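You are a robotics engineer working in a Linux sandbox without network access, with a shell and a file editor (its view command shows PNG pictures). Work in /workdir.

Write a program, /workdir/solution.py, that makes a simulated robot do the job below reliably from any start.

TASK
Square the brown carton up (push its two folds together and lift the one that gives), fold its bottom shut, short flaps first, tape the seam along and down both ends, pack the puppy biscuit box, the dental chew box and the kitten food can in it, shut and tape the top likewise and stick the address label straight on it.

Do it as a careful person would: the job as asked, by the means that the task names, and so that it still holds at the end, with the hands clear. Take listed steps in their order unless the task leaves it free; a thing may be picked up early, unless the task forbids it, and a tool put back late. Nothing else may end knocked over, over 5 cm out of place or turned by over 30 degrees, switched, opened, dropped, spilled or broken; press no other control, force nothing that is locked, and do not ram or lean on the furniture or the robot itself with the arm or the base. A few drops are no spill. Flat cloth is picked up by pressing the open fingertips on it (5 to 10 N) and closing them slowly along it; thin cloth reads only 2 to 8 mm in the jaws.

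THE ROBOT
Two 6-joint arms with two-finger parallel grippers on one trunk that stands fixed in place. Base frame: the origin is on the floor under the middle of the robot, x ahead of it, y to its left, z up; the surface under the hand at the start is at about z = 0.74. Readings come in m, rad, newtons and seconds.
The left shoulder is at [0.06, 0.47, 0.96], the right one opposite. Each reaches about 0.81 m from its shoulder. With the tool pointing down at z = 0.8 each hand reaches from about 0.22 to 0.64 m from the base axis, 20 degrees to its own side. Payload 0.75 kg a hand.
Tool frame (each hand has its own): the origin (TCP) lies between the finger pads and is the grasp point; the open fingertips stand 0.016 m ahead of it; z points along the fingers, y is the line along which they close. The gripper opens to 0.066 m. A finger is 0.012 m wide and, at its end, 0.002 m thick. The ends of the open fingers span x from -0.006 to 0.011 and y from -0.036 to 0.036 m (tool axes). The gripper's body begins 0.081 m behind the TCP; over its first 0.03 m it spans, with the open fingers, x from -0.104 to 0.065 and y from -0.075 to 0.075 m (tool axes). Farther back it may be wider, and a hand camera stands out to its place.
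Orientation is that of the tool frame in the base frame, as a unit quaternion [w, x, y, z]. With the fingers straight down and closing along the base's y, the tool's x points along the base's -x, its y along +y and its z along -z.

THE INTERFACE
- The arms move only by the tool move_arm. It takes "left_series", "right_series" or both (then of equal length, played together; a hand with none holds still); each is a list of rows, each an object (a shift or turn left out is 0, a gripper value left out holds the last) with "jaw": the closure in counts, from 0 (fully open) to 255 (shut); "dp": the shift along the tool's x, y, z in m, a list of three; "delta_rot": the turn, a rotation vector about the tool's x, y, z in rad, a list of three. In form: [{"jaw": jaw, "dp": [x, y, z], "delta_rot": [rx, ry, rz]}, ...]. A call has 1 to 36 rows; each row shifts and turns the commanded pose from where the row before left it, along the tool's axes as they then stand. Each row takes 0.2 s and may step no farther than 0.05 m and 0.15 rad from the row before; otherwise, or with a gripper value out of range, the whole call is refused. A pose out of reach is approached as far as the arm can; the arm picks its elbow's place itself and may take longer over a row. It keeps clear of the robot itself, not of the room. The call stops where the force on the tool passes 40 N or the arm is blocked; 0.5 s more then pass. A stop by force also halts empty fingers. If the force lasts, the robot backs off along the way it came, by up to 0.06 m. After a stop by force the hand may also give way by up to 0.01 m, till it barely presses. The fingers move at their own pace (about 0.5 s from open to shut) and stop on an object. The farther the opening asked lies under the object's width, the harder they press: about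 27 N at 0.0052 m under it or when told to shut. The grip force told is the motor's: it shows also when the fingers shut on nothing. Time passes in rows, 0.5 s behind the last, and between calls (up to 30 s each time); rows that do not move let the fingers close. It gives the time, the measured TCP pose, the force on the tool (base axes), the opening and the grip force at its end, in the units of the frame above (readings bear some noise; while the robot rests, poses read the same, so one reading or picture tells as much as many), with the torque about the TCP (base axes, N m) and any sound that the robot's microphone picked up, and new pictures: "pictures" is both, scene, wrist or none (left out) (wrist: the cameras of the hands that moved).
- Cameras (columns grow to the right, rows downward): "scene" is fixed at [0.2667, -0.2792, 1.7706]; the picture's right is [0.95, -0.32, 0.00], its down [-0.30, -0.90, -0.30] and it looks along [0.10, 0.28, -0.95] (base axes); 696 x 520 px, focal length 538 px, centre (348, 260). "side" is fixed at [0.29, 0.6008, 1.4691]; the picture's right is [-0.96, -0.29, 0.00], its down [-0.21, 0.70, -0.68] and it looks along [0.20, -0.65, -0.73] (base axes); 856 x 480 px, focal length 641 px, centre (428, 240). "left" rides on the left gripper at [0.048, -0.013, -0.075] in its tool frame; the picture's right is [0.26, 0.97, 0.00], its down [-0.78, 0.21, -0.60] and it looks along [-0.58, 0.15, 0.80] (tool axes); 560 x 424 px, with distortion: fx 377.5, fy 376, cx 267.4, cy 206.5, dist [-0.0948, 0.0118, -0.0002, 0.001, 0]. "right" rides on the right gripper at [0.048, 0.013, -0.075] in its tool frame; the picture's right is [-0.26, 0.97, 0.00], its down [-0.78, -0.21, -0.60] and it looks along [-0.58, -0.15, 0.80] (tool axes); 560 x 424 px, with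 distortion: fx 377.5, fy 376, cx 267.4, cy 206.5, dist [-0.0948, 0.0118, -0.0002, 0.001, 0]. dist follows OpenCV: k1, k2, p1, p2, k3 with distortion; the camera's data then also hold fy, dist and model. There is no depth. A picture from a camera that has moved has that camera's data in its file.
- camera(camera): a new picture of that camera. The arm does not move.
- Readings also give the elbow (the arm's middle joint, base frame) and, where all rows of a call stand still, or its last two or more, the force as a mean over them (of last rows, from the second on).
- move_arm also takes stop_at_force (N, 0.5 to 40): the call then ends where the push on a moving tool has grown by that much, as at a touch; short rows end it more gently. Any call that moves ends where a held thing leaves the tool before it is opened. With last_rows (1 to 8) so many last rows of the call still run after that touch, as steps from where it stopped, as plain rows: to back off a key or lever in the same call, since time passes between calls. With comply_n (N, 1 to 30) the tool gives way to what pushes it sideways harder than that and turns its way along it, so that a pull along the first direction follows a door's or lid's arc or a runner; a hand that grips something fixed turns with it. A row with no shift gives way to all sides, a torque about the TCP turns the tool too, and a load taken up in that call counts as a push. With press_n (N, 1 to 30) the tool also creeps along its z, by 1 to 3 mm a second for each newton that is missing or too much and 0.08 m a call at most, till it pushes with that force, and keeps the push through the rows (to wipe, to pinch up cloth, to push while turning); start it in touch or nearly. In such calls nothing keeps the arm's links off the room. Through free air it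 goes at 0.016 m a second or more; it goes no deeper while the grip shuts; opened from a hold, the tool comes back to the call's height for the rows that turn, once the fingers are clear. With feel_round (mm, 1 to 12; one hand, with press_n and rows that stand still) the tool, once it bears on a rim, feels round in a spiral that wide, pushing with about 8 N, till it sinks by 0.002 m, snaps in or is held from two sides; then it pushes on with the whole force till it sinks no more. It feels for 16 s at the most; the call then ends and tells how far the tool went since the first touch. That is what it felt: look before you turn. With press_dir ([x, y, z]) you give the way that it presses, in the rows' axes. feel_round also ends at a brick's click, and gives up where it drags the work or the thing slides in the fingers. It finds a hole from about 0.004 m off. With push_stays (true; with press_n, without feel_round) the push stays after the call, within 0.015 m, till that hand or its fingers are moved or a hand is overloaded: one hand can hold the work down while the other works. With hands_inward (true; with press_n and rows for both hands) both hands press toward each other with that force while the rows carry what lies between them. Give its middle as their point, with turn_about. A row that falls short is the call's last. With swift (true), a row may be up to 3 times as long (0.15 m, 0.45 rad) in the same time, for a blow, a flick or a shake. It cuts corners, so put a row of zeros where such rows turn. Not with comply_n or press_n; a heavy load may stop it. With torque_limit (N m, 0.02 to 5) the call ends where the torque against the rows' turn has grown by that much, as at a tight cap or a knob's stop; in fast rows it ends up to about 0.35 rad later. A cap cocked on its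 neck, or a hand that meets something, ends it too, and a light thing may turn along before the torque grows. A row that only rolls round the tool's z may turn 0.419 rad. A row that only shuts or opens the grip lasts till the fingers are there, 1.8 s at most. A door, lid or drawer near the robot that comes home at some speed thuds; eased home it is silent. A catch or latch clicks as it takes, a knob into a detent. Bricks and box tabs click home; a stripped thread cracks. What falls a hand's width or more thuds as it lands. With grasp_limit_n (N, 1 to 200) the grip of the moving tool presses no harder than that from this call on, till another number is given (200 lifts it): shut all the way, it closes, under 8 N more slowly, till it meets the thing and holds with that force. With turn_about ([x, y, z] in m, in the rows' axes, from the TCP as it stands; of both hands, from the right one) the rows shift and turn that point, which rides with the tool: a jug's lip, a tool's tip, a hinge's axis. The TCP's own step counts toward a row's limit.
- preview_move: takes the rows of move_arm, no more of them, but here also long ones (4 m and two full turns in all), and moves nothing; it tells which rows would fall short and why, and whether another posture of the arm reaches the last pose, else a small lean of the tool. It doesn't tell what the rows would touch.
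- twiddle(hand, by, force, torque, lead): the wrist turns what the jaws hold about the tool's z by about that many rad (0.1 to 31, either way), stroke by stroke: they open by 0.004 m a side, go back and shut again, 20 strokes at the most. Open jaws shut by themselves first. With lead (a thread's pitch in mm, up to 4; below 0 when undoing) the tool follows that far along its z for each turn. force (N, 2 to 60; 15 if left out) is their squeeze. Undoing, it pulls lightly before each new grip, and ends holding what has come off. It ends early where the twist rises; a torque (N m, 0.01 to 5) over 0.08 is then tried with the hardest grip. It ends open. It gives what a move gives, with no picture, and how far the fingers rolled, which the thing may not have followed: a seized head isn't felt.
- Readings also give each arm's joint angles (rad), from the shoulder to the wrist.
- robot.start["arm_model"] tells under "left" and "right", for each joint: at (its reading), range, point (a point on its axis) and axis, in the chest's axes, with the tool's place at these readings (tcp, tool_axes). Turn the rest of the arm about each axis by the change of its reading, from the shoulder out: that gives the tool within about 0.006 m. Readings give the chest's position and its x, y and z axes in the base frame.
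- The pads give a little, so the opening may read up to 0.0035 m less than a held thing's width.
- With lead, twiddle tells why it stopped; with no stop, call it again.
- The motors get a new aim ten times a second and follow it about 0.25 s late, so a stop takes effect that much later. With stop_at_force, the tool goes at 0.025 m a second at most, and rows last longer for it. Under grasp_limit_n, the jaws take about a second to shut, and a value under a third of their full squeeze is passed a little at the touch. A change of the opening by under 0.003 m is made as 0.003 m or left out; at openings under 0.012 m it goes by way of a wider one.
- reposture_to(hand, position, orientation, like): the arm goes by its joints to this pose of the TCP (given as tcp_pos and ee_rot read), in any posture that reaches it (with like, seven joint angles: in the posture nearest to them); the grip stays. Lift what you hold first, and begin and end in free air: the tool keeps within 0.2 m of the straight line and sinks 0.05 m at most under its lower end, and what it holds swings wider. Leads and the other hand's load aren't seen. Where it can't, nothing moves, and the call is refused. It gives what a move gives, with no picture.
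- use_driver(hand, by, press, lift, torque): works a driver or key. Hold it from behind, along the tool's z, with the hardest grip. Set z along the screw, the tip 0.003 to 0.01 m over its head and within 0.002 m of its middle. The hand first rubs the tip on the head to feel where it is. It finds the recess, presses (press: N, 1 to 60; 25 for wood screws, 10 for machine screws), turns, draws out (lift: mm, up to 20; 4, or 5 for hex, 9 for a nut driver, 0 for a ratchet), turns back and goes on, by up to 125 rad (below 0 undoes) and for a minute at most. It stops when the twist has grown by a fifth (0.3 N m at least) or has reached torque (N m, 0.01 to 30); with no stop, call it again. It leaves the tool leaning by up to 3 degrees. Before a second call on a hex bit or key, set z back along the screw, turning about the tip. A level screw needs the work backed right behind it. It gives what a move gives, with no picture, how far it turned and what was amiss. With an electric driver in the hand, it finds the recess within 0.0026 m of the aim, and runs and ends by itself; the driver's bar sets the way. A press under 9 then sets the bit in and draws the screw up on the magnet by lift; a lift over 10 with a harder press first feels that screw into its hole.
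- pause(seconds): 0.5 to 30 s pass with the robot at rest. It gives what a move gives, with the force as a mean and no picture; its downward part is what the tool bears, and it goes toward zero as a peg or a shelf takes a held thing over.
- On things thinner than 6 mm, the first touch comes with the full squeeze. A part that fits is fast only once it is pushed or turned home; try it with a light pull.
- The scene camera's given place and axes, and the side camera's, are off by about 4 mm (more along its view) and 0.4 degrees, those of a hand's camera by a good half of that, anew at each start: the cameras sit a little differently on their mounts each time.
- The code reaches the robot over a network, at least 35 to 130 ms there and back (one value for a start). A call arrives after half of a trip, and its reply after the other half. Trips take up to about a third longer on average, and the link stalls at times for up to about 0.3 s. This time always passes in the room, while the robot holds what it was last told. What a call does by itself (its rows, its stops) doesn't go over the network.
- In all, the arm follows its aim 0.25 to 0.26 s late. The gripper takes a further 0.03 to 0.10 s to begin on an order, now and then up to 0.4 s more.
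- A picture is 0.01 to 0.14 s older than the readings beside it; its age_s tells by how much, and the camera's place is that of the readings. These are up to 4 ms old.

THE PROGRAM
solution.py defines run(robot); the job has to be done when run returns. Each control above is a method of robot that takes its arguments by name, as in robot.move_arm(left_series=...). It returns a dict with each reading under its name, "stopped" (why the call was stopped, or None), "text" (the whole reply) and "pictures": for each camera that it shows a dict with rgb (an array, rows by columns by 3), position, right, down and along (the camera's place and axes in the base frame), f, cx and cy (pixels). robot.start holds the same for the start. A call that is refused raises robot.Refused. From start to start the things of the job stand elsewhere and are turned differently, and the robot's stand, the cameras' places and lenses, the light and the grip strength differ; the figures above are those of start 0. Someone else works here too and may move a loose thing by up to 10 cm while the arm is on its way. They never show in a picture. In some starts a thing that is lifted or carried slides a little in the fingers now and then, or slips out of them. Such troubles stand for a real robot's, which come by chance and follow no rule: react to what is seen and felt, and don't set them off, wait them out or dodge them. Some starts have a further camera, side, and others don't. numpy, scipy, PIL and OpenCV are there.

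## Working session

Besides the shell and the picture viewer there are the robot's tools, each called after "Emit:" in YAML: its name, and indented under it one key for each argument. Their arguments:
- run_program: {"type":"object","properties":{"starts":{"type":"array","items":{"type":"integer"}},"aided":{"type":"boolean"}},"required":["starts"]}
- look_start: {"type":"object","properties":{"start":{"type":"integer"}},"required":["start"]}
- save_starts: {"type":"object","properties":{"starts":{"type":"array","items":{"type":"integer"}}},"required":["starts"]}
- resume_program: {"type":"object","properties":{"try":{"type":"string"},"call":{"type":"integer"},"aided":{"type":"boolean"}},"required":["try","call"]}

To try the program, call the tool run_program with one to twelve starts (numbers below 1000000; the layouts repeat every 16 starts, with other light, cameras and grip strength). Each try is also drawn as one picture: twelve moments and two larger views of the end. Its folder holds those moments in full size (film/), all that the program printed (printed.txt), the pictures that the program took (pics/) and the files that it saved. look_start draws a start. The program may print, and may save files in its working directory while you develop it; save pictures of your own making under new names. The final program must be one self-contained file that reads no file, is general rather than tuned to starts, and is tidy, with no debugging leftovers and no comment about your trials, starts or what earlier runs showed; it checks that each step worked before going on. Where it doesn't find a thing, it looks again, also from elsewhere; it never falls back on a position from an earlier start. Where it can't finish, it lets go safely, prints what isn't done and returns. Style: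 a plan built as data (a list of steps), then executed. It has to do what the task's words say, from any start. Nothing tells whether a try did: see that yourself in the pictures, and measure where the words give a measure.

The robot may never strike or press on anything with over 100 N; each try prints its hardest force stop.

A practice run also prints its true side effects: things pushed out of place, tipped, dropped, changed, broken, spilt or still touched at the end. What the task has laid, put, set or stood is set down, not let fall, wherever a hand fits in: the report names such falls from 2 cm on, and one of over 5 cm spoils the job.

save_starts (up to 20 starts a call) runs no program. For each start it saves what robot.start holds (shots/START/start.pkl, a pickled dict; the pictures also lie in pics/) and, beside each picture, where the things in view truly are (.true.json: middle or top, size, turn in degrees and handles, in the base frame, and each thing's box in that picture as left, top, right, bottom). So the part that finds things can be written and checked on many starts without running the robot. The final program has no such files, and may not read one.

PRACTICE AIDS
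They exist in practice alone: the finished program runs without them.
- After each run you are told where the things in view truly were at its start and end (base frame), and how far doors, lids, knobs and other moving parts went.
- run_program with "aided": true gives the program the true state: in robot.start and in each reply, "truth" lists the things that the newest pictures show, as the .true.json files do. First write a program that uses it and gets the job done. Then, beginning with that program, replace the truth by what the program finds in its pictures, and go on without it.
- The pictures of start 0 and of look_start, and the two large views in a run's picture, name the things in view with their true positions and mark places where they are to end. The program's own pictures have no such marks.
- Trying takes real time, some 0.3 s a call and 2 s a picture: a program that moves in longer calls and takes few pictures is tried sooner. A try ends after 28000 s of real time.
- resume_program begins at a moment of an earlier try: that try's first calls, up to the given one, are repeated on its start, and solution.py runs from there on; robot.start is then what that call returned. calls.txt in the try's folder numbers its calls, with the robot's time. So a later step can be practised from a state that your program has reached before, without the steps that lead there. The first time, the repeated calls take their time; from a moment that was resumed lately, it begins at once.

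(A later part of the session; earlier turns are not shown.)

```bash
cd /workdir && sed -n '/^def route/,$p' src/b_arm.py; sed -n '/^def arm_parts/,/^def give/p' src/b_arm.py | head -60; grep -n "^STAND" -A4 src/*.py
```

```text
def route(arm, goal, obstacles, margin=0.03):
    """Joint angles at the corners of a way to the goal posture that keeps clear of the obstacles."""
    solid, random = Solid(obstacles), np.random.default_rng(0)
    ends = np.minimum(solid.distances(arm.skin(arm.q)), solid.distances(arm.skin(goal)))
    needed = np.minimum(margin, ends - 0.002 - 0.15 * np.abs(ends))

    def stretch(q):
        """How far the wrist is ahead of the shoulder, and how far the forearm leans."""
        return vec(UPPER * math.sin(q[1] + UPPER_BEND) + FORE * math.sin(q[1] + q[2]), q[1] + q[2])

    least = np.minimum(vec(0.03, 1.1), 0.9 * np.minimum(stretch(arm.q), stretch(goal)))

    def free(q):
        return (stretch(q) > least).all() and (solid.distances(arm.skin(q)) >= needed).all()

    def clear(a, b):
        steps = np.linspace(0, 1, int(np.abs(b - a).max() / 0.05) + 2)[1:-1]
        return all(free(a + s * (b - a)) for s in random.permutation(steps))

    if clear(arm.q, goal):
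        return [arm.q, goal]
    trees = [[arm.q]], [[goal]]
    for attempt in range(1500):
        wish = arm.q + random.random(6) * (goal - arm.q) + random.normal(size=6) * (0.2 + attempt / 1000)
        wish = np.clip(wish, LIMITS[:, 0] + 0.1, LIMITS[:, 1] - 0.1)
        grown, other = trees[attempt % 2], trees[1 - attempt % 2]
        near = min(grown, key=lambda way: np.abs(way[-1] - wish).sum())
        new = near[-1] + (wish - near[-1]) * min(1, 0.7 / np.abs(wish - near[-1]).max())
        if not (free(new) and clear(near[-1], new)):
            continue
        grown.append(near + [new])
        near = min(other, key=lambda way: np.abs(way[-1] - new).sum())
        if clear(new, near[-1]):
            corners = (grown[-1] + near[::-1])[::-1 if attempt % 2 else 1]
            way = corners[:1]
            while len(corners) > 1:
                reach = next(k for k in range(len(corners) - 1, 0, -1) if k == 1 or clear(corners[0], corners[k]))
                corners = corners[reach:]
                way.append(corners[0])
            return way
    if margin > 0.01:
        return route(arm, goal, obstacles, margin / 2)
    raise Failure(f"the {arm.hand} arm finds no free way")


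def paced(hand, corners, pace):
    """Joint angles, one set for each row, along the corners of a way."""
    rows = []
    for a, b in zip(corners, corners[1:]):
        fine = np.linspace(a, b, int(np.abs(b - a).max() / 0.02) + 2)
        poses = [forward(hand, q)[0] for q in fine]
        gaps = np.array([gap(A, B) for A, B in zip(poses, poses[1:])]) / vec(0.042, 0.13)
        length = np.append(0, np.cumsum(np.maximum(gaps.max(1), np.abs(fine[1] - fine[0]).max() / 0.2))) / pace
        marks = np.linspace(0, length[-1], math.ceil(length[-1] + 1e-9) + 1)[1:]
        rows += [a + s * (b - a) for s in np.interp(marks, length, np.linspace(0, 1, len(fine)))] + [b]
    return rows[:-1]


def path_from(start, poses):
    """The poses of a way; they are given as one pose, as a list of poses or as a shift."""
    if not isinstance(poses, np.ndarray):
        return [start, *poses]
    return [start, poses if poses.ndim == 2 else shifted(start, poses)]


def lay_out(stations, left=(), right=(), push=None, jaws=None, speed=0.025, turn=0.1, dwell=0):
    """Add a leg to the hands' stations, one for each row.

    The hands go together through their poses, at a speed and a turn per row, and then rest for some rows.
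    push gives a hand the force (N) that it is to exert from now on, jaws its opening (m).
    """
    paths = {hand: path_from(stations[hand][-1][0], poses) for hand, poses in zip(HANDS, (left, right))}
    count = max(2, *map(len, paths.values())) + dwell
    paths = {hand: path + path[-1:] * (count - len(path)) for hand, path in paths.items()}
    pushes = {hand: (way[-1][1], np.asarray((push or {}).get(hand, way[-1][1]), float))
              for hand, way in stations.items()}
    openings = {hand: (jaws or {}).get(hand, way[-1][2]) for hand, way in stations.items()}
    for k in range(count - 1):
        rows = max(max(d / speed, a / turn) for d, a in [gap(path[k], path[k + 1]) for path in paths.values()])
        if k == 0:
            rows = max(rows, *(np.linalg.norm(b - a) / 3 for a, b in pushes.values()))
        rows = max(1, math.ceil(rows - 1e-4))
        for s, (hand, (a, b)) in itertools.product(np.arange(1, rows + 1) / rows, pushes.items()):
            stations[hand].append((between(paths[hand][k], paths[hand][k + 1], s), b if k else a + s * (b - a),
                                   openings[hand]))


class Robot:
    """Both arms. Each call has rows for both, since an idle hand would let its push go."""

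    def __init__(self, link):
        self.link, self.heard, self.grip_limit = link, "", FULL_GRIP
        self.arm = {hand: Arm(hand, link.start) for hand in HANDS}
        self.left, self.right = self.arm["left"], self.arm["right"]

    def call(self, control, **arguments):
        try:
            reading = getattr(self.link, control)(**arguments)
        except self.link.Refused as refusal:
            raise Failure(f"the robot refused a move ({refusal})") from refusal
        for arm in self.arm.values():
            arm.read(reading)
        self.heard += reading["text"]
        return reading

    def move(self, *legs, may_stop=False):
        """Carry out legs (see lay_out) in one sweep. Returns whether they ran to their end."""
        stations = {hand: [(arm.goal, arm.push, arm.opening)] for hand, arm in self.arm.items()}
        for leg in legs:
            lay_out(stations, **leg)
        commands, ends = zip(*(self.arm[hand].follow(stations[hand][1:]) for hand in HANDS))
        stopped = self.play(commands)
        for (hand, arm), end in zip(self.arm.items(), ends):
            if not stopped:
                arm.goal, arm.q, arm.way, arm.push = end
                continue
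            arm.sent, arm.anchored = arm.read_pose, False
            if any(hand in leg or hand in leg.get("push", ()) for leg in legs):
                arm.stay()
        if stopped and not may_stop:
            raise Failure(f"a move was stopped ({stopped})")
        return not stopped

    def play(self, commands):
        """Send both hands' commanded poses and openings as rows. Returns why they were stopped, or None."""
        rows = [[(arm.sent, arm.opening) for arm in self.arm.values()]]
        for row in zip(*commands):
            pairs = [(A, B, opening) for (A, _), (B, opening) in zip(rows[-1], row)]
            pieces = math.ceil(max(max(d / 0.049, a / 0.148, 1) for d, a in [gap(A, B) for A, B, _ in pairs]))
            rows += [[(between(A, B, (k + 1) / pieces), opening) for A, B, opening in pairs] for k in range(pieces)]
        for first in range(0, len(rows) - 1, 36):
            series = {}
            for arm, own in zip(self.arm.values(), zip(*rows[first:first + 37])):
                steps = [(inv(A) @ B, opening) for (A, _), (B, opening) in zip(own, own[1:])]
                series[arm.hand + "_series"] = [
                    {"jaw": round(255 * (1 - opening / OPEN)), "dp": D[:3, 3].round(7).tolist(),
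                     "delta_rot": rotvec(D[:3, :3]).round(7).tolist()} for D, opening in steps]
                arm.sent, arm.opening = own[-1]
            reading = self.call("move_arm", grasp_limit_n=self.grip_limit, **series)
            if reading["stopped"] or "approached as far" in reading["text"]:
                return reading["stopped"] or "out of reach"
        return None

    def anchor(self, hand):
        """In free air: go to the goal by the joints, after which the commanded pose is known exactly."""
        arm = self.arm[hand]
        arm.push, arm.anchored = np.zeros(3), True
        arm.sent = arm.lead(arm.q, arm.way, arm.push)
        x, y, z, w = Rotation.from_matrix(arm.sent[:3, :3]).as_quat().tolist()
        self.call("reposture_to", hand=hand, position=arm.sent[:3, 3].tolist(), orientation=[w, x, y, z],
                  like=np.insert(arm.q * MIRROR[hand], 2, 0.0).tolist())

    def travel(self, obstacles, goals, jaws=None):
        """Take hands through free air to their goals, round the obstacles and each other."""
        ends, rows = {hand: posture(hand, T) for hand, T in goals.items()}, {}
        order = sorted(ends, key=lambda hand: -self.apart({hand: ends[hand]}))
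        for hand in order:
            arm, other = self.arm[hand], self.arm[OTHER[hand]]
            arm.offset, arm.opening = np.zeros(3), (jaws or {}).get(hand, arm.opening)
            beside = other.parts(ends[other.hand] if other.hand in rows else other.q)
            rows[hand] = paced(hand, route(arm, ends[hand], obstacles + beside), 0.5 if arm.load.parts else 1)
        together = all(self.apart({hand: way[min(k, len(way) - 1)] for hand, way in rows.items()}) > 0.04
                       for k in range(max(map(len, rows.values()))))
        for hands in [order] if together else [[hand] for hand in order]:
            self.move(dict({hand: [forward(hand, q)[0] for q in rows[hand]] for hand in hands}, speed=1, turn=1))
        for hand in order:
            arm = self.arm[hand]
            if (not arm.anchored or np.linalg.norm(arm.miss) > 0.015) and not self.arm[OTHER[hand]].push.any():
                self.anchor(hand)

    def apart(self, joints):
        """The room between the arms, with some of them at other joint angles."""
        left, right = (joints.get(hand, self.arm[hand].q) for hand in HANDS)
        return Solid(self.right.parts(right)).distances(self.left.skin(left)).min()
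def arm_parts(hand, q, opening):
    T, fore, upper = links(hand, q)
    jaws = [block((-wide, wide), (-opening / 2 - wide, opening / 2 + wide), z)
            for wide, z in ((0.012, (-0.012, TIP)), (0.024, (-0.073, -0.012)))]
    return placed(T, GRIPPER[hand] + jaws) + placed(fore, LINK) + placed(upper, LINK)


def arm_skin(hand, q, opening):
    """Points on the fingers, and on the rest of the hand and the forearm."""
    T, fore, _ = links(hand, q)
    return apply(T, fingers(opening)), np.vstack([apply(T, GRIPPER_SKIN[hand]), apply(fore, LINK_SKIN)])


def levers(hand, q):
    """The tool pose, the points where weights act and a function that gives the joint torques of a force."""
    T, elbow, wrist = forward(hand, q)
    level, fore = rz(q[0])[:, 1], rz(q[0]) @ ry(q[1] + q[2])
    axes = np.array([Z, level, level, fore[:, 2], (fore @ rz(q[3]))[:, 1], T[:3, 2]])
    pivots = np.array([SHOULDER[hand], SHOULDER[hand], elbow, wrist, wrist, wrist])
    return T, (elbow, wrist, T[:3, 3]), lambda point, force: (np.cross(axes, point - pivots)) @ force


def give(hand, q, load, push):
src/b_arm.py:17:STAND = [block((-0.4, 0.175), (-0.62, 0.62), (0.7, 0.835))] + [drum(0.06, 0.47 * side, 0.075, (0.8, 1.0))
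src/b_arm.py-18-                                                                for side in SIDE.values()]
src/b_arm.py-19-GRIPPER = {hand: [block((-0.035, 0.022), (-0.075, 0.075), (-0.098, -0.073)),
src/b_arm.py-20-                  block((0.02, 0.063), (-0.013 * side - 0.014, -0.013 * side + 0.014), (-0.09, -0.068)),
src/b_arm.py-21-                  block((-0.105, -0.04), (-0.027, 0.027), (-0.14, -0.097)),
```

```bash
cd /workdir && sed -n 8,60p runs/141_start201/log.txt | cut -c1-190; sed -n 8,40p runs/141_start206/log.txt | cut -c1-170
```

```text
STEP 1 square the carton up [30] t=54.4
  plan scripts 0.7 along:0.02 right_tilt:25 left_roll:-1 slide:0.07
  plan squaring 0.7 along:0.02 right_tilt:25 left_roll:-1 slide:0.07
  see[33] brown carton q0.65/1 [431,-121] [92,178,0,0,0,0] err[8,6,0] -0.6 | C[423,-127,742] y-87 t0 wall=2.0 
   .[34] l[406,13,762] m[2,1,0] F[0,1,1] w0 r[422,-413,772] m[-1,0,-1] F[0,0,0] w24 C[423,-127,742] y-87 t0 wall=2.0  
   .[35] l[406,13,741] m[1,1,3] F[-7,10,15] w0 r[422,-430,749] m[-3,2,-1] F[-6,2,9] w24 C[423,-127,742] y-87 t0 wall=2.0  
   .[36] l[406,13,741] m[0,1,3] F[0,1,0] w0 r[422,-430,749] m[-3,2,-1] F[-10,1,14] w23 C[423,-127,742] y-87 t0 wall=2.0  
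   .[37] l[406,0,742] m[6,5,4] F[-5,20,8] w0 r[421,-400,752] m[9,-19,-1] F[2,-17,-1] w21 C[430,-121,742] y-87 t0 wall=2.0  
   .[38] l[406,0,742] m[7,4,5] F[-4,29,5] w0 r[421,-400,752] m[9,-18,0] F[3,-28,0] w19 C[431,-121,742] y-88 t0 wall=2.0  
   TXT 39 stopped in row 3 (right hand): the arm was blocked; the commanded pose is now the measured one
   .[39] l[415,4,747] m[0,0,0] F[0,2,4] w0 r[431,-418,759] m[0,0,0] F[0,-3,1] w24 C[432,-121,744] y-87 t1 wall=2.6  
Trouble, trying to square the carton up: a move was stopped (stopped in row 3 (right hand): the arm was blocked; the commanded pose is now the measured one).
   .[40]  C[435,-121,746] y-88 t1 wall=2.4  
   .[41]  C[435,-121,746] y-88 t1 wall=2.4  
   .[42] l[415,4,797] m[7,-1,15] F[0,0,-1] w0 r[431,-418,809] m[1,0,3] F[0,0,-2] w24 C[441,-122,754] y-88 t3 wall=2.2  
  see[44] brown carton q0.83/1 [449,-117] [92,177,0,0,0,0] err[8,4,1] -0.1 | C[441,-121,743] y-88 t0 wall=2.0 
  see[51] brown carton q0.74/1 [447,-117] [92,178,0,0,0,0] err[7,4,1] 0.4 | C[441,-121,742] y-88 t0 wall=2.0 
  CHECK FAILED
  plan scripts 0.6 along:0.035 right_tilt:15 slide:0.09
  plan squaring 0.6 along:0.035 right_tilt:15 slide:0.09
  see[54] brown carton q0.56/1 [446,-118] [93,178,0,0,0,0] err[6,4,0] 0.8 | C[441,-121,742] y-88 t0 wall=2.0 
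   .[55] l[404,15,762] m[-1,2,-3] F[-2,0,1] w0 r[424,-411,771] m[-1,0,-1] F[0,0,2] w24 C[441,-121,742] y-88 t0 wall=2.0  
   .[56] l[404,15,741] m[-1,-1,3] F[-4,7,8] w0 r[424,-428,748] m[-3,4,-1] F[-6,1,9] w23 C[441,-121,742] y-88 t0 wall=2.0  
   .[57] l[404,15,741] m[-1,-1,4] F[-4,3,3] w0 r[424,-428,748] m[-3,3,-1] F[-10,2,14] w23 C[441,-121,742] y-88 t0 wall=2.0  
   .[58] l[405,2,742] m[9,6,5] F[-3,18,5] w0 r[423,-398,751] m[9,-17,0] F[2,-16,-2] w21 C[449,-117,742] y-89 t0 wall=2.0  
   .[59] l[405,2,742] m[10,5,4] F[-5,30,3] w0 r[423,-398,751] m[9,-17,1] F[2,-26,-1] w19 C[452,-118,742] y-89 t0 wall=3.1  
   TXT 60 stopped in row 4 (right hand): the arm was blocked; the commanded pose is now the measured one
   .[60] l[417,7,747] m[0,0,0] F[0,0,2] w0 r[434,-415,766] m[0,0,0] F[0,-2,1] w24 C[453,-118,743] y-89 t1 wall=6  
Trouble, trying to square the carton up: a move was stopped (stopped in row 4 (right hand): the arm was blocked; the commanded pose is now the measured one).
   .[61]  C[454,-117,745] y-89 t1 wall=6  
   .[62]  C[454,-117,745] y-89 t1 wall=6  
   .[63] l[417,7,797] m[3,-4,15] F[1,0,-2] w0 r[434,-415,816] m[3,0,3] F[0,0,-2] w24 C[455,-121,742] y-89 t0 wall=2.0  
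  see[65] brown carton q0.84/1 [461,-115] [91,177,0,0,0,0] err[7,6,2] -0.0 | C[455,-121,742] y-89 t0 wall=2.0 
  see[72] brown carton q0.72/1 [460,-117] [91,177,0,0,0,0] err[7,4,1] 0.1 | C[455,-121,742] y-89 t0 wall=2.0 
  CHECK FAILED
  plan scripts 0.7 along:0.035 right_tilt:25 left_roll:-1 slide:0.07
  plan squaring 0.7 along:0.035 right_tilt:25 left_roll:-1 slide:0.07
  see[75] brown carton q0.62/1 [461,-115] [90,178,0,0,0,0] err[6,6,0] -0.5 | C[455,-121,742] y-89 t0 wall=2.0 
   .[76] l[424,18,762] m[0,0,-2] F[-1,0,1] w0 r[426,-407,774] m[-1,1,0] F[1,0,2] w24 C[455,-121,742] y-89 t0 wall=2.0  
   .[77] l[424,18,741] m[0,0,4] F[-5,7,11] w0 r[426,-424,749] m[-3,2,-1] F[-7,1,11] w24 C[455,-121,742] y-89 t0 wall=2.0  
   .[78] l[424,18,741] m[0,0,3] F[-1,0,-1] w0 r[426,-424,749] m[-3,1,-1] F[-12,1,18] w23 C[455,-121,742] y-89 t0 wall=2.0  
   .[79] l[425,5,742] m[1,-2,3] F[-4,11,2] w0 r[426,-394,754] m[6,-1,1] F[2,-8,-2] w26 C[458,-122,742] y-89 t0 wall=2.0  
   .[80] l[425,5,742] m[1,-3,3] F[-1,21,0] w0 r[426,-394,754] m[6,-1,2] F[2,-20,-2] w28 C[458,-123,742] y-90 t0 wall=2.2  
   .[81] l[425,5,742] m[1,-3,3] F[-3,22,0] w0 r[426,-393,771] m[6,-1,2] F[2,-21,-2] w28 C[458,-123,742] y-90 t0 wall=8  
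   .[82] l[425,5,742] m[1,-3,3] F[0,10,0] w0 r[426,-372,833] m[7,-4,2] F[-1,-9,0] w26 C[458,-124,742] y-89 t0 wall=30  
   .[84] l[425,-65,742] m[4,2,4] F[4,-2,-4] w0 r[425,-309,917] m[7,0,6] F[-4,-3,12] w24 C[463,-189,744] y-89 t1 wall=86  
   .[85] r[425,-309,917] m[8,1,6] F[-4,-4,12] w30 C[463,-189,744] y-89 t1 wall=85  
   .[86] l[425,-55,802] m[-1,-3,6] F[4,-4,-1] w0 r[426,-438,924] m[5,-3,1] F[0,0,-2] w30 C[462,-189,742] y-89 t0 wall=30  
  see[91] brown carton q0.74/1 [468,-185] [91,150,0,0,0,0] err[8,4,0] 0.1 | C[462,-189,742] y-89 t0 wall=30 
  CHECK FAILED
  plan scripts 0.2 along:0.035 left_tilt:15 left_roll:-1 slide:0.03
  plan squaring 0.2 along:0.035 left_tilt:15 left_roll:-1 slide:0.03
  see[94] brown carton q0.57/1 [470,-183] [91,150,0,0,0,0] err[9,6,0] -0.1 | C[462,-189,742] y-89 t0 wall=30 
STEP 1 square the carton up [30] t=54.6
  plan scripts 1149.8 along:-0.02 slide:0.07
  plan write 2.4 x:0.4 y:-0.09 yaw:95 right_tilt:15 left_roll:-1 slide:0.12
  plan dragging 0.6 
   .[32] l[437,-47,769] m[1,4,-1] F[-1,1,2] w0 r[479,-242,772] m[-1,2,-1] F[1,0,2] w0 C[454,-135,742] y-78 t0 wall=2.0  
   .[33] l[437,-47,751] m[-4,0,-2] F[-5,10,10] w0 r[479,-242,754] m[-3,-1,1] F[-3,-2,14] w0 C[454,-135,742] y-78 t0 wall=2.0  
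   .[34] l[392,0,807] m[1,-3,1] F[1,-1,-3] w0 r[410,-200,810] m[3,1,2] F[0,0,-1] w0 C[409,-96,742] y-82 t0 wall=2.0  
  see[39] brown carton q0.73/1 [411,-95] [98,178,0,0,0,0] err[2,1,0] 0.1 | C[409,-96,742] y-82 t0 wall=2.0 
  plan scripts 2.5 left_roll:-1 slide:0.12
  plan nudging 0.1 heading:150
  plan nudging 0.1 heading:150
  see[41] puppy biscui q0.81/1 [427,101] -1 err[0,0] 0.0 z0.759 t0
   MOVED [42] puppy biscuit box [427,101,759]->[365,122,759]
   .[42] l[427,101,793] m[0,1,1] F[0,0,2] w20 C[409,-96,742] y-82 t0 wall=2.0  
   .[43] l[427,101,776] m[-1,1,1] F[-1,0,12] w20 C[409,-96,742] y-82 t0 wall=2.0  
   .[44] l[427,101,776] m[-2,1,1] F[-4,4,8] w20 C[409,-96,742] y-82 t0 wall=2.0  
   MOVED [45] puppy biscuit box [365,121,759]->[336,140,759]
   .[45] l[393,121,848] m[2,-2,3] F[0,0,-2] w20 C[409,-96,742] y-82 t0 wall=2.0  
  see[49] puppy biscui q0.59/4 [314,139] -1 err[-22,-1] 0.5 z0.759 t0
  plan nudging 0.5 heading:120 far:0.03
  plan nudging 0.5 heading:120 far:0.03
  see[51] kitten food  q0.76/1 [319,53] 0 err[0,-1] 17.0 z0.759 t0
   .[52] l[319,53,793] m[0,1,1] F[0,1,2] w20 C[409,-96,742] y-82 t0 wall=2.0  
   .[53] l[319,53,776] m[-1,2,2] F[-1,3,15] w20 C[409,-96,742] y-82 t0 wall=2.0  
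   .[54] l[319,53,776] m[1,0,2] F[-3,6,8] w20 C[409,-96,742] y-82 t0 wall=2.0  
   MOVED [55] kitten food can [320,52,759]->[306,74,759]
   .[55] l[304,79,848] m[0,-3,3] F[0,-1,-2] w20 C[409,-96,742] y-82 t0 wall=2.0  
  see[59] kitten food  q0.80/1 [303,80] 0 err[-3,6] 16.0 z0.759 t0
  plan squaring 0.8 along:-0.02 left_roll:-1 slide:0.05
  see[62] brown carton q0.71/1 [410,-96] [98,178,0,0,0,0] err[1,0,0] 0.4 | C[409,-96,742] y-82 t0 wall=2.0 
   .[63] l[410,40,762] m[1,0,1] F[0,0,1] w0 r[472,-381,772] m[-1,-1,1] F[1,0,1] w24 C[409,-96,742] y-82 t0 wall=2.0  
   .[64] l[410,40,741] m[-1,2,-1] F[-6,6,9] w0 r[475,-398,745] m[-2,6,1] F[-8,1,11] w23 C[409,-96,744] y-82 t1 wall=2.0  
   .[65] l[410,40,741] m[-1,0,0] F[-6,9,11] w0 r[475,-398,745] m[-3,6,1] F[-4,3,6] w23 C[409,-96,744] y-82 t1 wall=2.0  
```

```bash
cd /workdir; wc -l src/*; cat src/e_job.py
```

```text
   164 src/a_base.py
   367 src/b_arm.py
   202 src/c_eyes.py
   375 src/d_things.py
   318 src/e_job.py
   541 src/f_scripts.py
   369 src/g_steps.py
  2336 total


# ---------------------------------------------------------------- looking, weighing up and moving

UNWORKABLE, LIKING, MOST_LAG = 1000, 0.03, 0.066
UNSURVEYED = [block((0.175, 1.2), (-1, 1), (0.7, 0.88)), block((0.64, 1.2), (-1, 1), (0.7, 1.2))]
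SURVEY = [  # for the left and the right camera: where it is, where it looks and its roll
    (((0.33, 0.20, 1.12), (0.42, 0.15, 0.76), 0), ((0.35, -0.45, 1.12), (0.47, -0.48, 0.76), 0)),
    (((0.45, 0.30, 1.10), (0.40, 0.05, 0.76), 90), ((0.48, -0.40, 1.10), (0.42, -0.15, 0.76), -90)),
    (((0.28, 0.35, 1.05), (0.58, 0.10, 0.80), 0), ((0.28, -0.13, 1.08), (0.55, 0.05, 0.78), 0)),
    (((0.25, 0.05, 1.10), (0.48, -0.15, 0.76), -45), ((0.30, -0.38, 1.10), (0.70, -0.15, 0.85), 60)),
    (((0.30, 0.08, 1.15), (0.70, 0.00, 0.85), 45), ((0.25, -0.28, 1.15), (0.45, -0.22, 0.76), -45)),
    (((0.48, 0.14, 1.12), (0.35, 0.08, 0.76), -90), ((0.42, -0.22, 1.12), (0.47, -0.48, 0.76), 90)),
    (((0.42, 0.22, 1.20), (0.48, -0.15, 0.76), 0), ((0.48, -0.22, 1.12), (0.35, -0.22, 0.76), 150)),
    (((0.22, 0.25, 1.15), (0.45, -0.05, 0.78), 0), ((0.24, -0.48, 1.15), (0.48, -0.12, 0.78), 0))]


def options(**values):
    """Lists the values, best first, that may be chosen for the arguments of a function that writes a script.

    A script is a list of legs (see lay_out), which may also have these entries:
    travel: get there by any free way; load: what the hands carry from now on; sweep: points of a thing that is moved;
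    feel: hands that correct their offset after the leg; bear: the same, along the push alone;
    listen: forget what was heard before; unless: a test, and scripts that are tried in turn while it fails;
    may_stop: go on after a stop; check: called after the leg;
    otherwise: the legs that back out where the check fails; shun: parts of a handled thing that are not to be touched.
    """
    def mark(write):
        write.options = values
        return write
    return mark


def motion(leg):
    return {key: leg[key] for key in ("left", "right", "push", "jaws", "speed", "turn", "dwell") if key in leg}


def burden(margins):
    """What margins cost: nothing from 1 up, and under 0 they cannot be worked with."""
    return sum(UNWORKABLE * (1 - 0.3 * m) if m < 0 else (1 - m) ** 4 for m in margins if m < 1)


def is_near(A, B):
    return gap(A, B)[0] < 0.02 and gap(A, B)[1] < 0.15


def room_between(joints, openings, carried=()):
    """How near the left arm comes to the right one and to the parts that this carries."""
    right = Solid([*arm_parts("right", joints["right"], openings["right"]), *carried])
    return right.distances(np.vstack(arm_skin("left", joints["left"], openings["left"]))).min()


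class Job:
    """The robot with all that it knows of the table."""

    def __init__(self, link):
        self.robot = Robot(link)
        self.eyes = Eyes(self.robot)
        self.carton, self.gun, self.label = Carton(), gun(), label()
        self.goods = [Good("puppy biscuit box", (0.105, 0.052, 0.038), "orange+white", (0.0, -0.05)),
                      Good("dental chew box", (0.08, 0.045, 0.032), "green+white", (0.036, 0.05)),
                      Good("kitten food can", (0.056, 0.056, 0.038), "purple+white", (-0.043, 0.05))]
        self.things = [self.carton, self.gun, self.label] + self.goods
        self.furniture, self.ground, self.views = STAND, UNSURVEYED, []
        self.edge = self.gun_place = self.laying = self.stuck = None
        self.retries = 0

    def vary(self, *values):
        """The first value at the first try of a step, and another one at each further try."""
        return values[self.retries % len(values)]

    def parts(self, *but):
        """The parts of the things on the table."""
        but += tuple(arm.load.thing for arm in self.robot.arm.values())
        return [part for thing in self.things if thing not in but for guess in [thing] + thing.doubts
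                for part in guess.parts]

    def travel(self, goals, jaws=None):
        self.robot.travel(self.furniture + self.ground + self.parts(), goals, jaws)

    def viewpoint(self, hand, eyes, target, roll=None):
        """A tool pose that shows a target from the first of some places that it can, at a roll or with little ado."""
        arm, solid = self.robot.arm[hand], Solid(self.furniture + self.ground + self.parts())
        for eye in eyes:
            poses = self.eyes.poses(hand, np.asarray(eye), np.asarray(target))
            found = [(np.abs(q - arm.q).max() if roll is None else abs(wrap(15 * k - roll, 360)), k, q)
                     for k, (q, slack) in enumerate(solve(hand, T) for T in poses) if slack > 0.15]
            for _, k, q in sorted(found):
                if solid.distances(np.vstack(arm_skin(hand, q, OPEN))).min() > 0.02:
                    return poses[k]
        raise Failure(f"the {hand} hand finds no place to look from")

    def watch(self, target, hands=HANDS, far=0.36, swing=0, steep=52):
        """Turn the hands' cameras on a point, each from its own side or swung round from there."""
        goals = {}
        for hand in hands:
            x, y, _ = SHOULDER[hand] - target
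            goals[hand] = self.viewpoint(hand, [
                target + far * more * rz(math.atan2(y, x) - SIDE[hand] * rad(round_)) @ slant(X, Z, steep + up)
                for more in (1, 1.3, 1.7) for round_ in (swing, swing / 2, 20, 0) for up in (0, 12, -12)], target)
        self.travel(goals, {hand: OPEN for hand in hands if not self.robot.arm[hand].load.thing})

    def find(self, thing, cameras, **search):
        """Take pictures and find a thing in them. Returns whether it was found."""
        self.views = [self.eyes.shoot(camera) for camera in cameras]
        return locate(thing, self.views, self.parts(thing), **search)

    def confirm(self, thing, cameras):
        """Make sure that pictures do not show a thing elsewhere than it is believed to be."""
        expected = thing.frame
        if self.find(thing, cameras) and not is_near(expected, thing.frame):
            raise Failure(f"the {thing.name} is not where it was")

    def look(self, thing, hands=HANDS, **how):
        """Find a thing anew; where it does not show, look again from elsewhere."""
        target = skin(thing.parts, 0.05).mean(0)
        for elsewhere in ({}, dict(swing=45, far=0.45), dict(swing=-30, steep=70, far=0.45)):
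            self.watch(target, hands, **{**how, **elsewhere})
            if self.find(thing, [*hands, *self.eyes.fixed], reach=(0.2, 0.2) if elsewhere else (0.12, 0.12)):
                return
        raise Failure(f"the {thing.name} is not to be seen")

    def searches(self):
        """For each thing in turn: the state round which it is looked for, how far off and how far turned."""
        yield self.carton, (0.43, -0.1, rad(90), rad(178), 0, 0, 0, 0), (0.17, 0.22), 0.6
        yield self.gun, (0.38, -0.45, 0), (0.17, 0.22), 0.8
        yield self.label, (0.55, 0.12, 0), (0.14, 0.22), 0.6
        for good in self.goods:
            yield good, (0.42, self.label.state[1] - 0.01, 0), (0.2, 0.2), 4

    def survey(self):
        """Take pictures from all round, calibrate the arms by them and find the table and the things."""
        for hand in HANDS:
            self.robot.anchor(hand)
        views = []
        for pair in SURVEY:
            self.travel({hand: self.viewpoint(hand, [eye], target, roll)
                         for hand, (eye, target, roll) in zip(HANDS, pair)})
            views += [self.eyes.shoot(hand) for hand in HANDS]
        views += [self.eyes.shoot(camera) for camera in self.eyes.fixed]
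        self.eyes.calibrate(views)
        self.edge = table_edge(views)
        for thing, near, reach, turn in self.searches():
            if not locate(thing, views, self.parts(thing), vec(*near), reach, turn):
                thing.state = vec(*near)
                self.look(thing)
        self.gun_place = self.gun.frame
        self.furnish()

    def furnish(self):
        """Keep off the cards at the back of the table and what stands about to the left."""
        self.furniture = STAND + [block((self.edge + 0.44, 1.2), (-1, 1), (0.7, 1.05))]
        self.ground = [block((self.edge, 1.2), (-1, 1), (0.6, TABLE)),
                       block((self.edge, 1.2), (self.label.state[1] + 0.09, 1), (0.6, TABLE + 0.085))]

    def strain(self, script, touched, room, enough):
        """How near a script takes the arms to their limits, to things and to each other. Stops counting at enough."""
        halos = [part for thing in self.things if thing not in touched for part in placed(thing.frame, thing.halo)]
        solid, arms = Solid(self.furniture + halos + self.parts(*touched)), self.robot.arm
        stations = {hand: [(arm.goal, arm.push, arm.opening)] for hand, arm in arms.items()}
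        joints, loads, cost = {h: a.q for h, a in arms.items()}, {h: a.load for h, a in arms.items()}, 0
        pushes = {hand: arm.push for hand, arm in arms.items()}

        def led(hand):
            return joints[hand] + (give(hand, joints[hand], loads[hand], pushes[hand]) if pushes[hand].any() else 0)

        for leg in script:
            loads.update(leg.get("load", {}))
            pushes.update(leg.get("push", {}))
            if "sweep" in leg:
                resting = np.append(leg["sweep"][leg["sweep"][:, 2] < TABLE + 0.01, 0], 1)
                cost += 3 * burden([(solid.distances(leg["sweep"]).min() + 0.003) / room,
                                    (np.percentile(resting, 15) - self.edge + 0.01) / 0.03])
            hands = [hand for hand in HANDS if hand in leg]
            stations = {hand: way[-1:] for hand, way in stations.items()}
            coarse = 99 if "travel" in leg else 1
            lay_out(stations, **{**motion(leg), "push": None, "dwell": 0, "speed": 0.05 * coarse, "turn": 0.3 * coarse})
            for k in range(1, len(stations["left"]) if hands else 0):
                margins = []
                for hand in hands:
                    T, _, opening = stations[hand][k]
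                    last, (joints[hand], slack) = joints[hand], solve(hand, T)
                    tips, body = arm_skin(hand, joints[hand], opening)
                    clear = min(solid.distances(body).min(), body[:, 2].min() - TABLE)
                    if "shun" in leg:
                        clear = min(clear, Solid(leg["shun"]).distances(np.vstack([tips, body])).min())
                    margins += [slack / 0.25, (1.6 * coarse - np.abs(joints[hand] - last).max()) / 0.8,
                                (solid.distances(np.vstack([tips, apply(T, loads[hand].skin)])).min() + 0.008) / room,
                                (clear + 0.003) / room]
                    cost += 4 * burden([(clear + 0.003) / 0.012])
                openings = {hand: way[k][2] for hand, way in stations.items()}
                between_arms = room_between(joints, openings, placed(stations["right"][k][0], loads["right"].parts))
                margins.append((between_arms + 0.005) / 0.025)
                if between_arms < 0.08:
                    margins.append((room_between({hand: led(hand) for hand in HANDS}, openings) - 0.006) / 0.022)
                cost += burden(margins)
                if cost >= enough:
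                    return cost
            for hand in leg.get("push", ()):
                commanded, (first, *_), (last, *_) = forward(hand, led(hand))[0], stations[hand][0], stations[hand][-1]
                lagging = gap(commanded, last)[0] * (gap(first, last)[0] > 0.005)
                cost += burden([(Solid(STAND).distances(arm_skin(hand, led(hand), OPEN)[1]).min() - 0.012) / 0.012,
                                solve(hand, commanded)[1] / 0.1, (MOST_LAG - lagging) / 0.015])
        return cost

    def weigh(self, write, choices, touched, room=0.025):
        """Choose among values for a script's arguments: one at a time and, if that is not enough, several at random.

        Returns the cost and the values.
        """
        counts, costs, random = [len(some) for some in choices.values()], {}, np.random.default_rng(0)

        def values(picks):
            return {name: choices[name][k] for name, k in zip(choices, picks)}

        def better(best, picks):
            liking, bar = LIKING * sum(picks), costs.get(best, math.inf)
            if picks not in costs and liking < bar:
                costs[picks] = liking + self.strain(write(**values(picks)), touched, room, bar - liking)
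            return picks if costs.get(picks, math.inf) < bar - 1e-9 else best

        best, start, leaps = better(None, (0,) * len(counts)), None, 0
        while start != best:
            start = best
            for n, count in enumerate(counts):
                for k in range(count):
                    best = better(best, best[:n] + (k,) + best[n + 1:])
            while start == best and leaps < min(60 * costs[best] - 30, 300):
                leaps += 1
                changed = random.random(len(counts)) < 3 / (len(counts) + 2)
                best = better(best, tuple(np.where(changed, random.integers(counts), best).tolist()))
        return costs[best], values(best)

    def choose(self, write, *things, touched=None, room=0.025, choices=None, **given):
        """The easiest way to do something with things: a function that writes its script for where they then are."""
        fixed = functools.partial(write, *things, **given)
        cost, values = self.weigh(fixed, {**write.options, **(choices or {})}, touched or things, room)
        if cost >= UNWORKABLE:
            raise Failure(f"the arms have no room for {write.__name__.replace('_', ' ')}")
        return functools.partial(fixed, **values)

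    def approach(self, thing, hands, plan):
        """Hover over a thing, with the first leg of a planned script, until a close look shows it where it is expected.

        Returns the function that writes the script.
        """
        for _ in range(4):
            write, expected = plan(), thing.frame
            self.perform(write()[:1])
            if not self.find(thing, hands):
                self.look(thing, hands)
            elif is_near(expected, thing.frame):
                return write
        raise Failure(f"the {thing.name} is never where it was seen")

    def perform(self, script):
        robot, pending = self.robot, []

        def flush():
            if pending:
                robot.move(*pending)
                pending.clear()

        for leg in script:
            if leg.keys() & {"load", "travel", "may_stop", "listen"}:
                flush()
            if "listen" in leg:
                robot.heard = ""
            for hand, load in leg.get("load", {}).items():
                robot.arm[hand].load = load
            if "travel" in leg:
                self.travel({hand: leg[hand] for hand in HANDS if hand in leg}, leg.get("jaws"))
            elif motion(leg) and not ("may_stop" in leg and robot.move(motion(leg), may_stop=True)):
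                pending.append(motion(leg))
            if leg.keys() & {"feel", "bear", "check", "unless"}:
                flush()
            test, *remedies = leg.get("unless", [None])
            while remedies and not test(robot):
                self.perform(remedies.pop(0))
            for hand in leg.get("bear", ()):
                robot.arm[hand].feel(steering=0)
            for hand in leg.get("feel", ()):
                robot.arm[hand].feel()
            try:
                leg.get("check", bool)(robot)
            except Failure:
                self.perform(leg.get("otherwise", []))
                raise
        flush()

    def back_off(self):
        """Stop pushing, let go of what is pinched, and draw the hands back and up till they are clear."""
        robot, ways = self.robot, {}
        for arm in robot.arm.values():
            arm.stay()
        robot.move(dict(dwell=5), may_stop=True)
        for hand, arm in robot.arm.items():
            if arm.load.mass and arm.width < 0.012:
                T = arm.pose @ inv(arm.load.grip)
                arm.load.thing.fall(T, 2 * BOARD * self.carton.surrounds(T[:3, 3]))
                arm.load = Load()
            if not arm.load.thing and arm.opening < arm.width - 0.002:
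                arm.opening = min(OPEN, arm.width + 0.014)
            ways[hand], solid = [arm.goal], Solid(self.ground + self.parts())
            level = abs(arm.goal[2, 2]) < 0.8 and not arm.load.thing
            for k, shift in enumerate([-0.01 * arm.goal[:3, 2]] * (3 * level) + [0.01 * Z] * 22):
                T = shifted(ways[hand][-1], shift)
                q, slack = solve(hand, T)
                if slack > 0.1 and (k < 5 or solid.distances(arm.skin(q)).min() < 0.04):
                    ways[hand].append(T)
        robot.move(dict(dwell=3), may_stop=True)
        robot.move(ways, may_stop=True)

    def do(self, write, *things, **how):
        """Choose and perform a script. Returns its arguments."""
        write = self.choose(write, *things, **how)
        self.perform(write())
        return write.keywords
```

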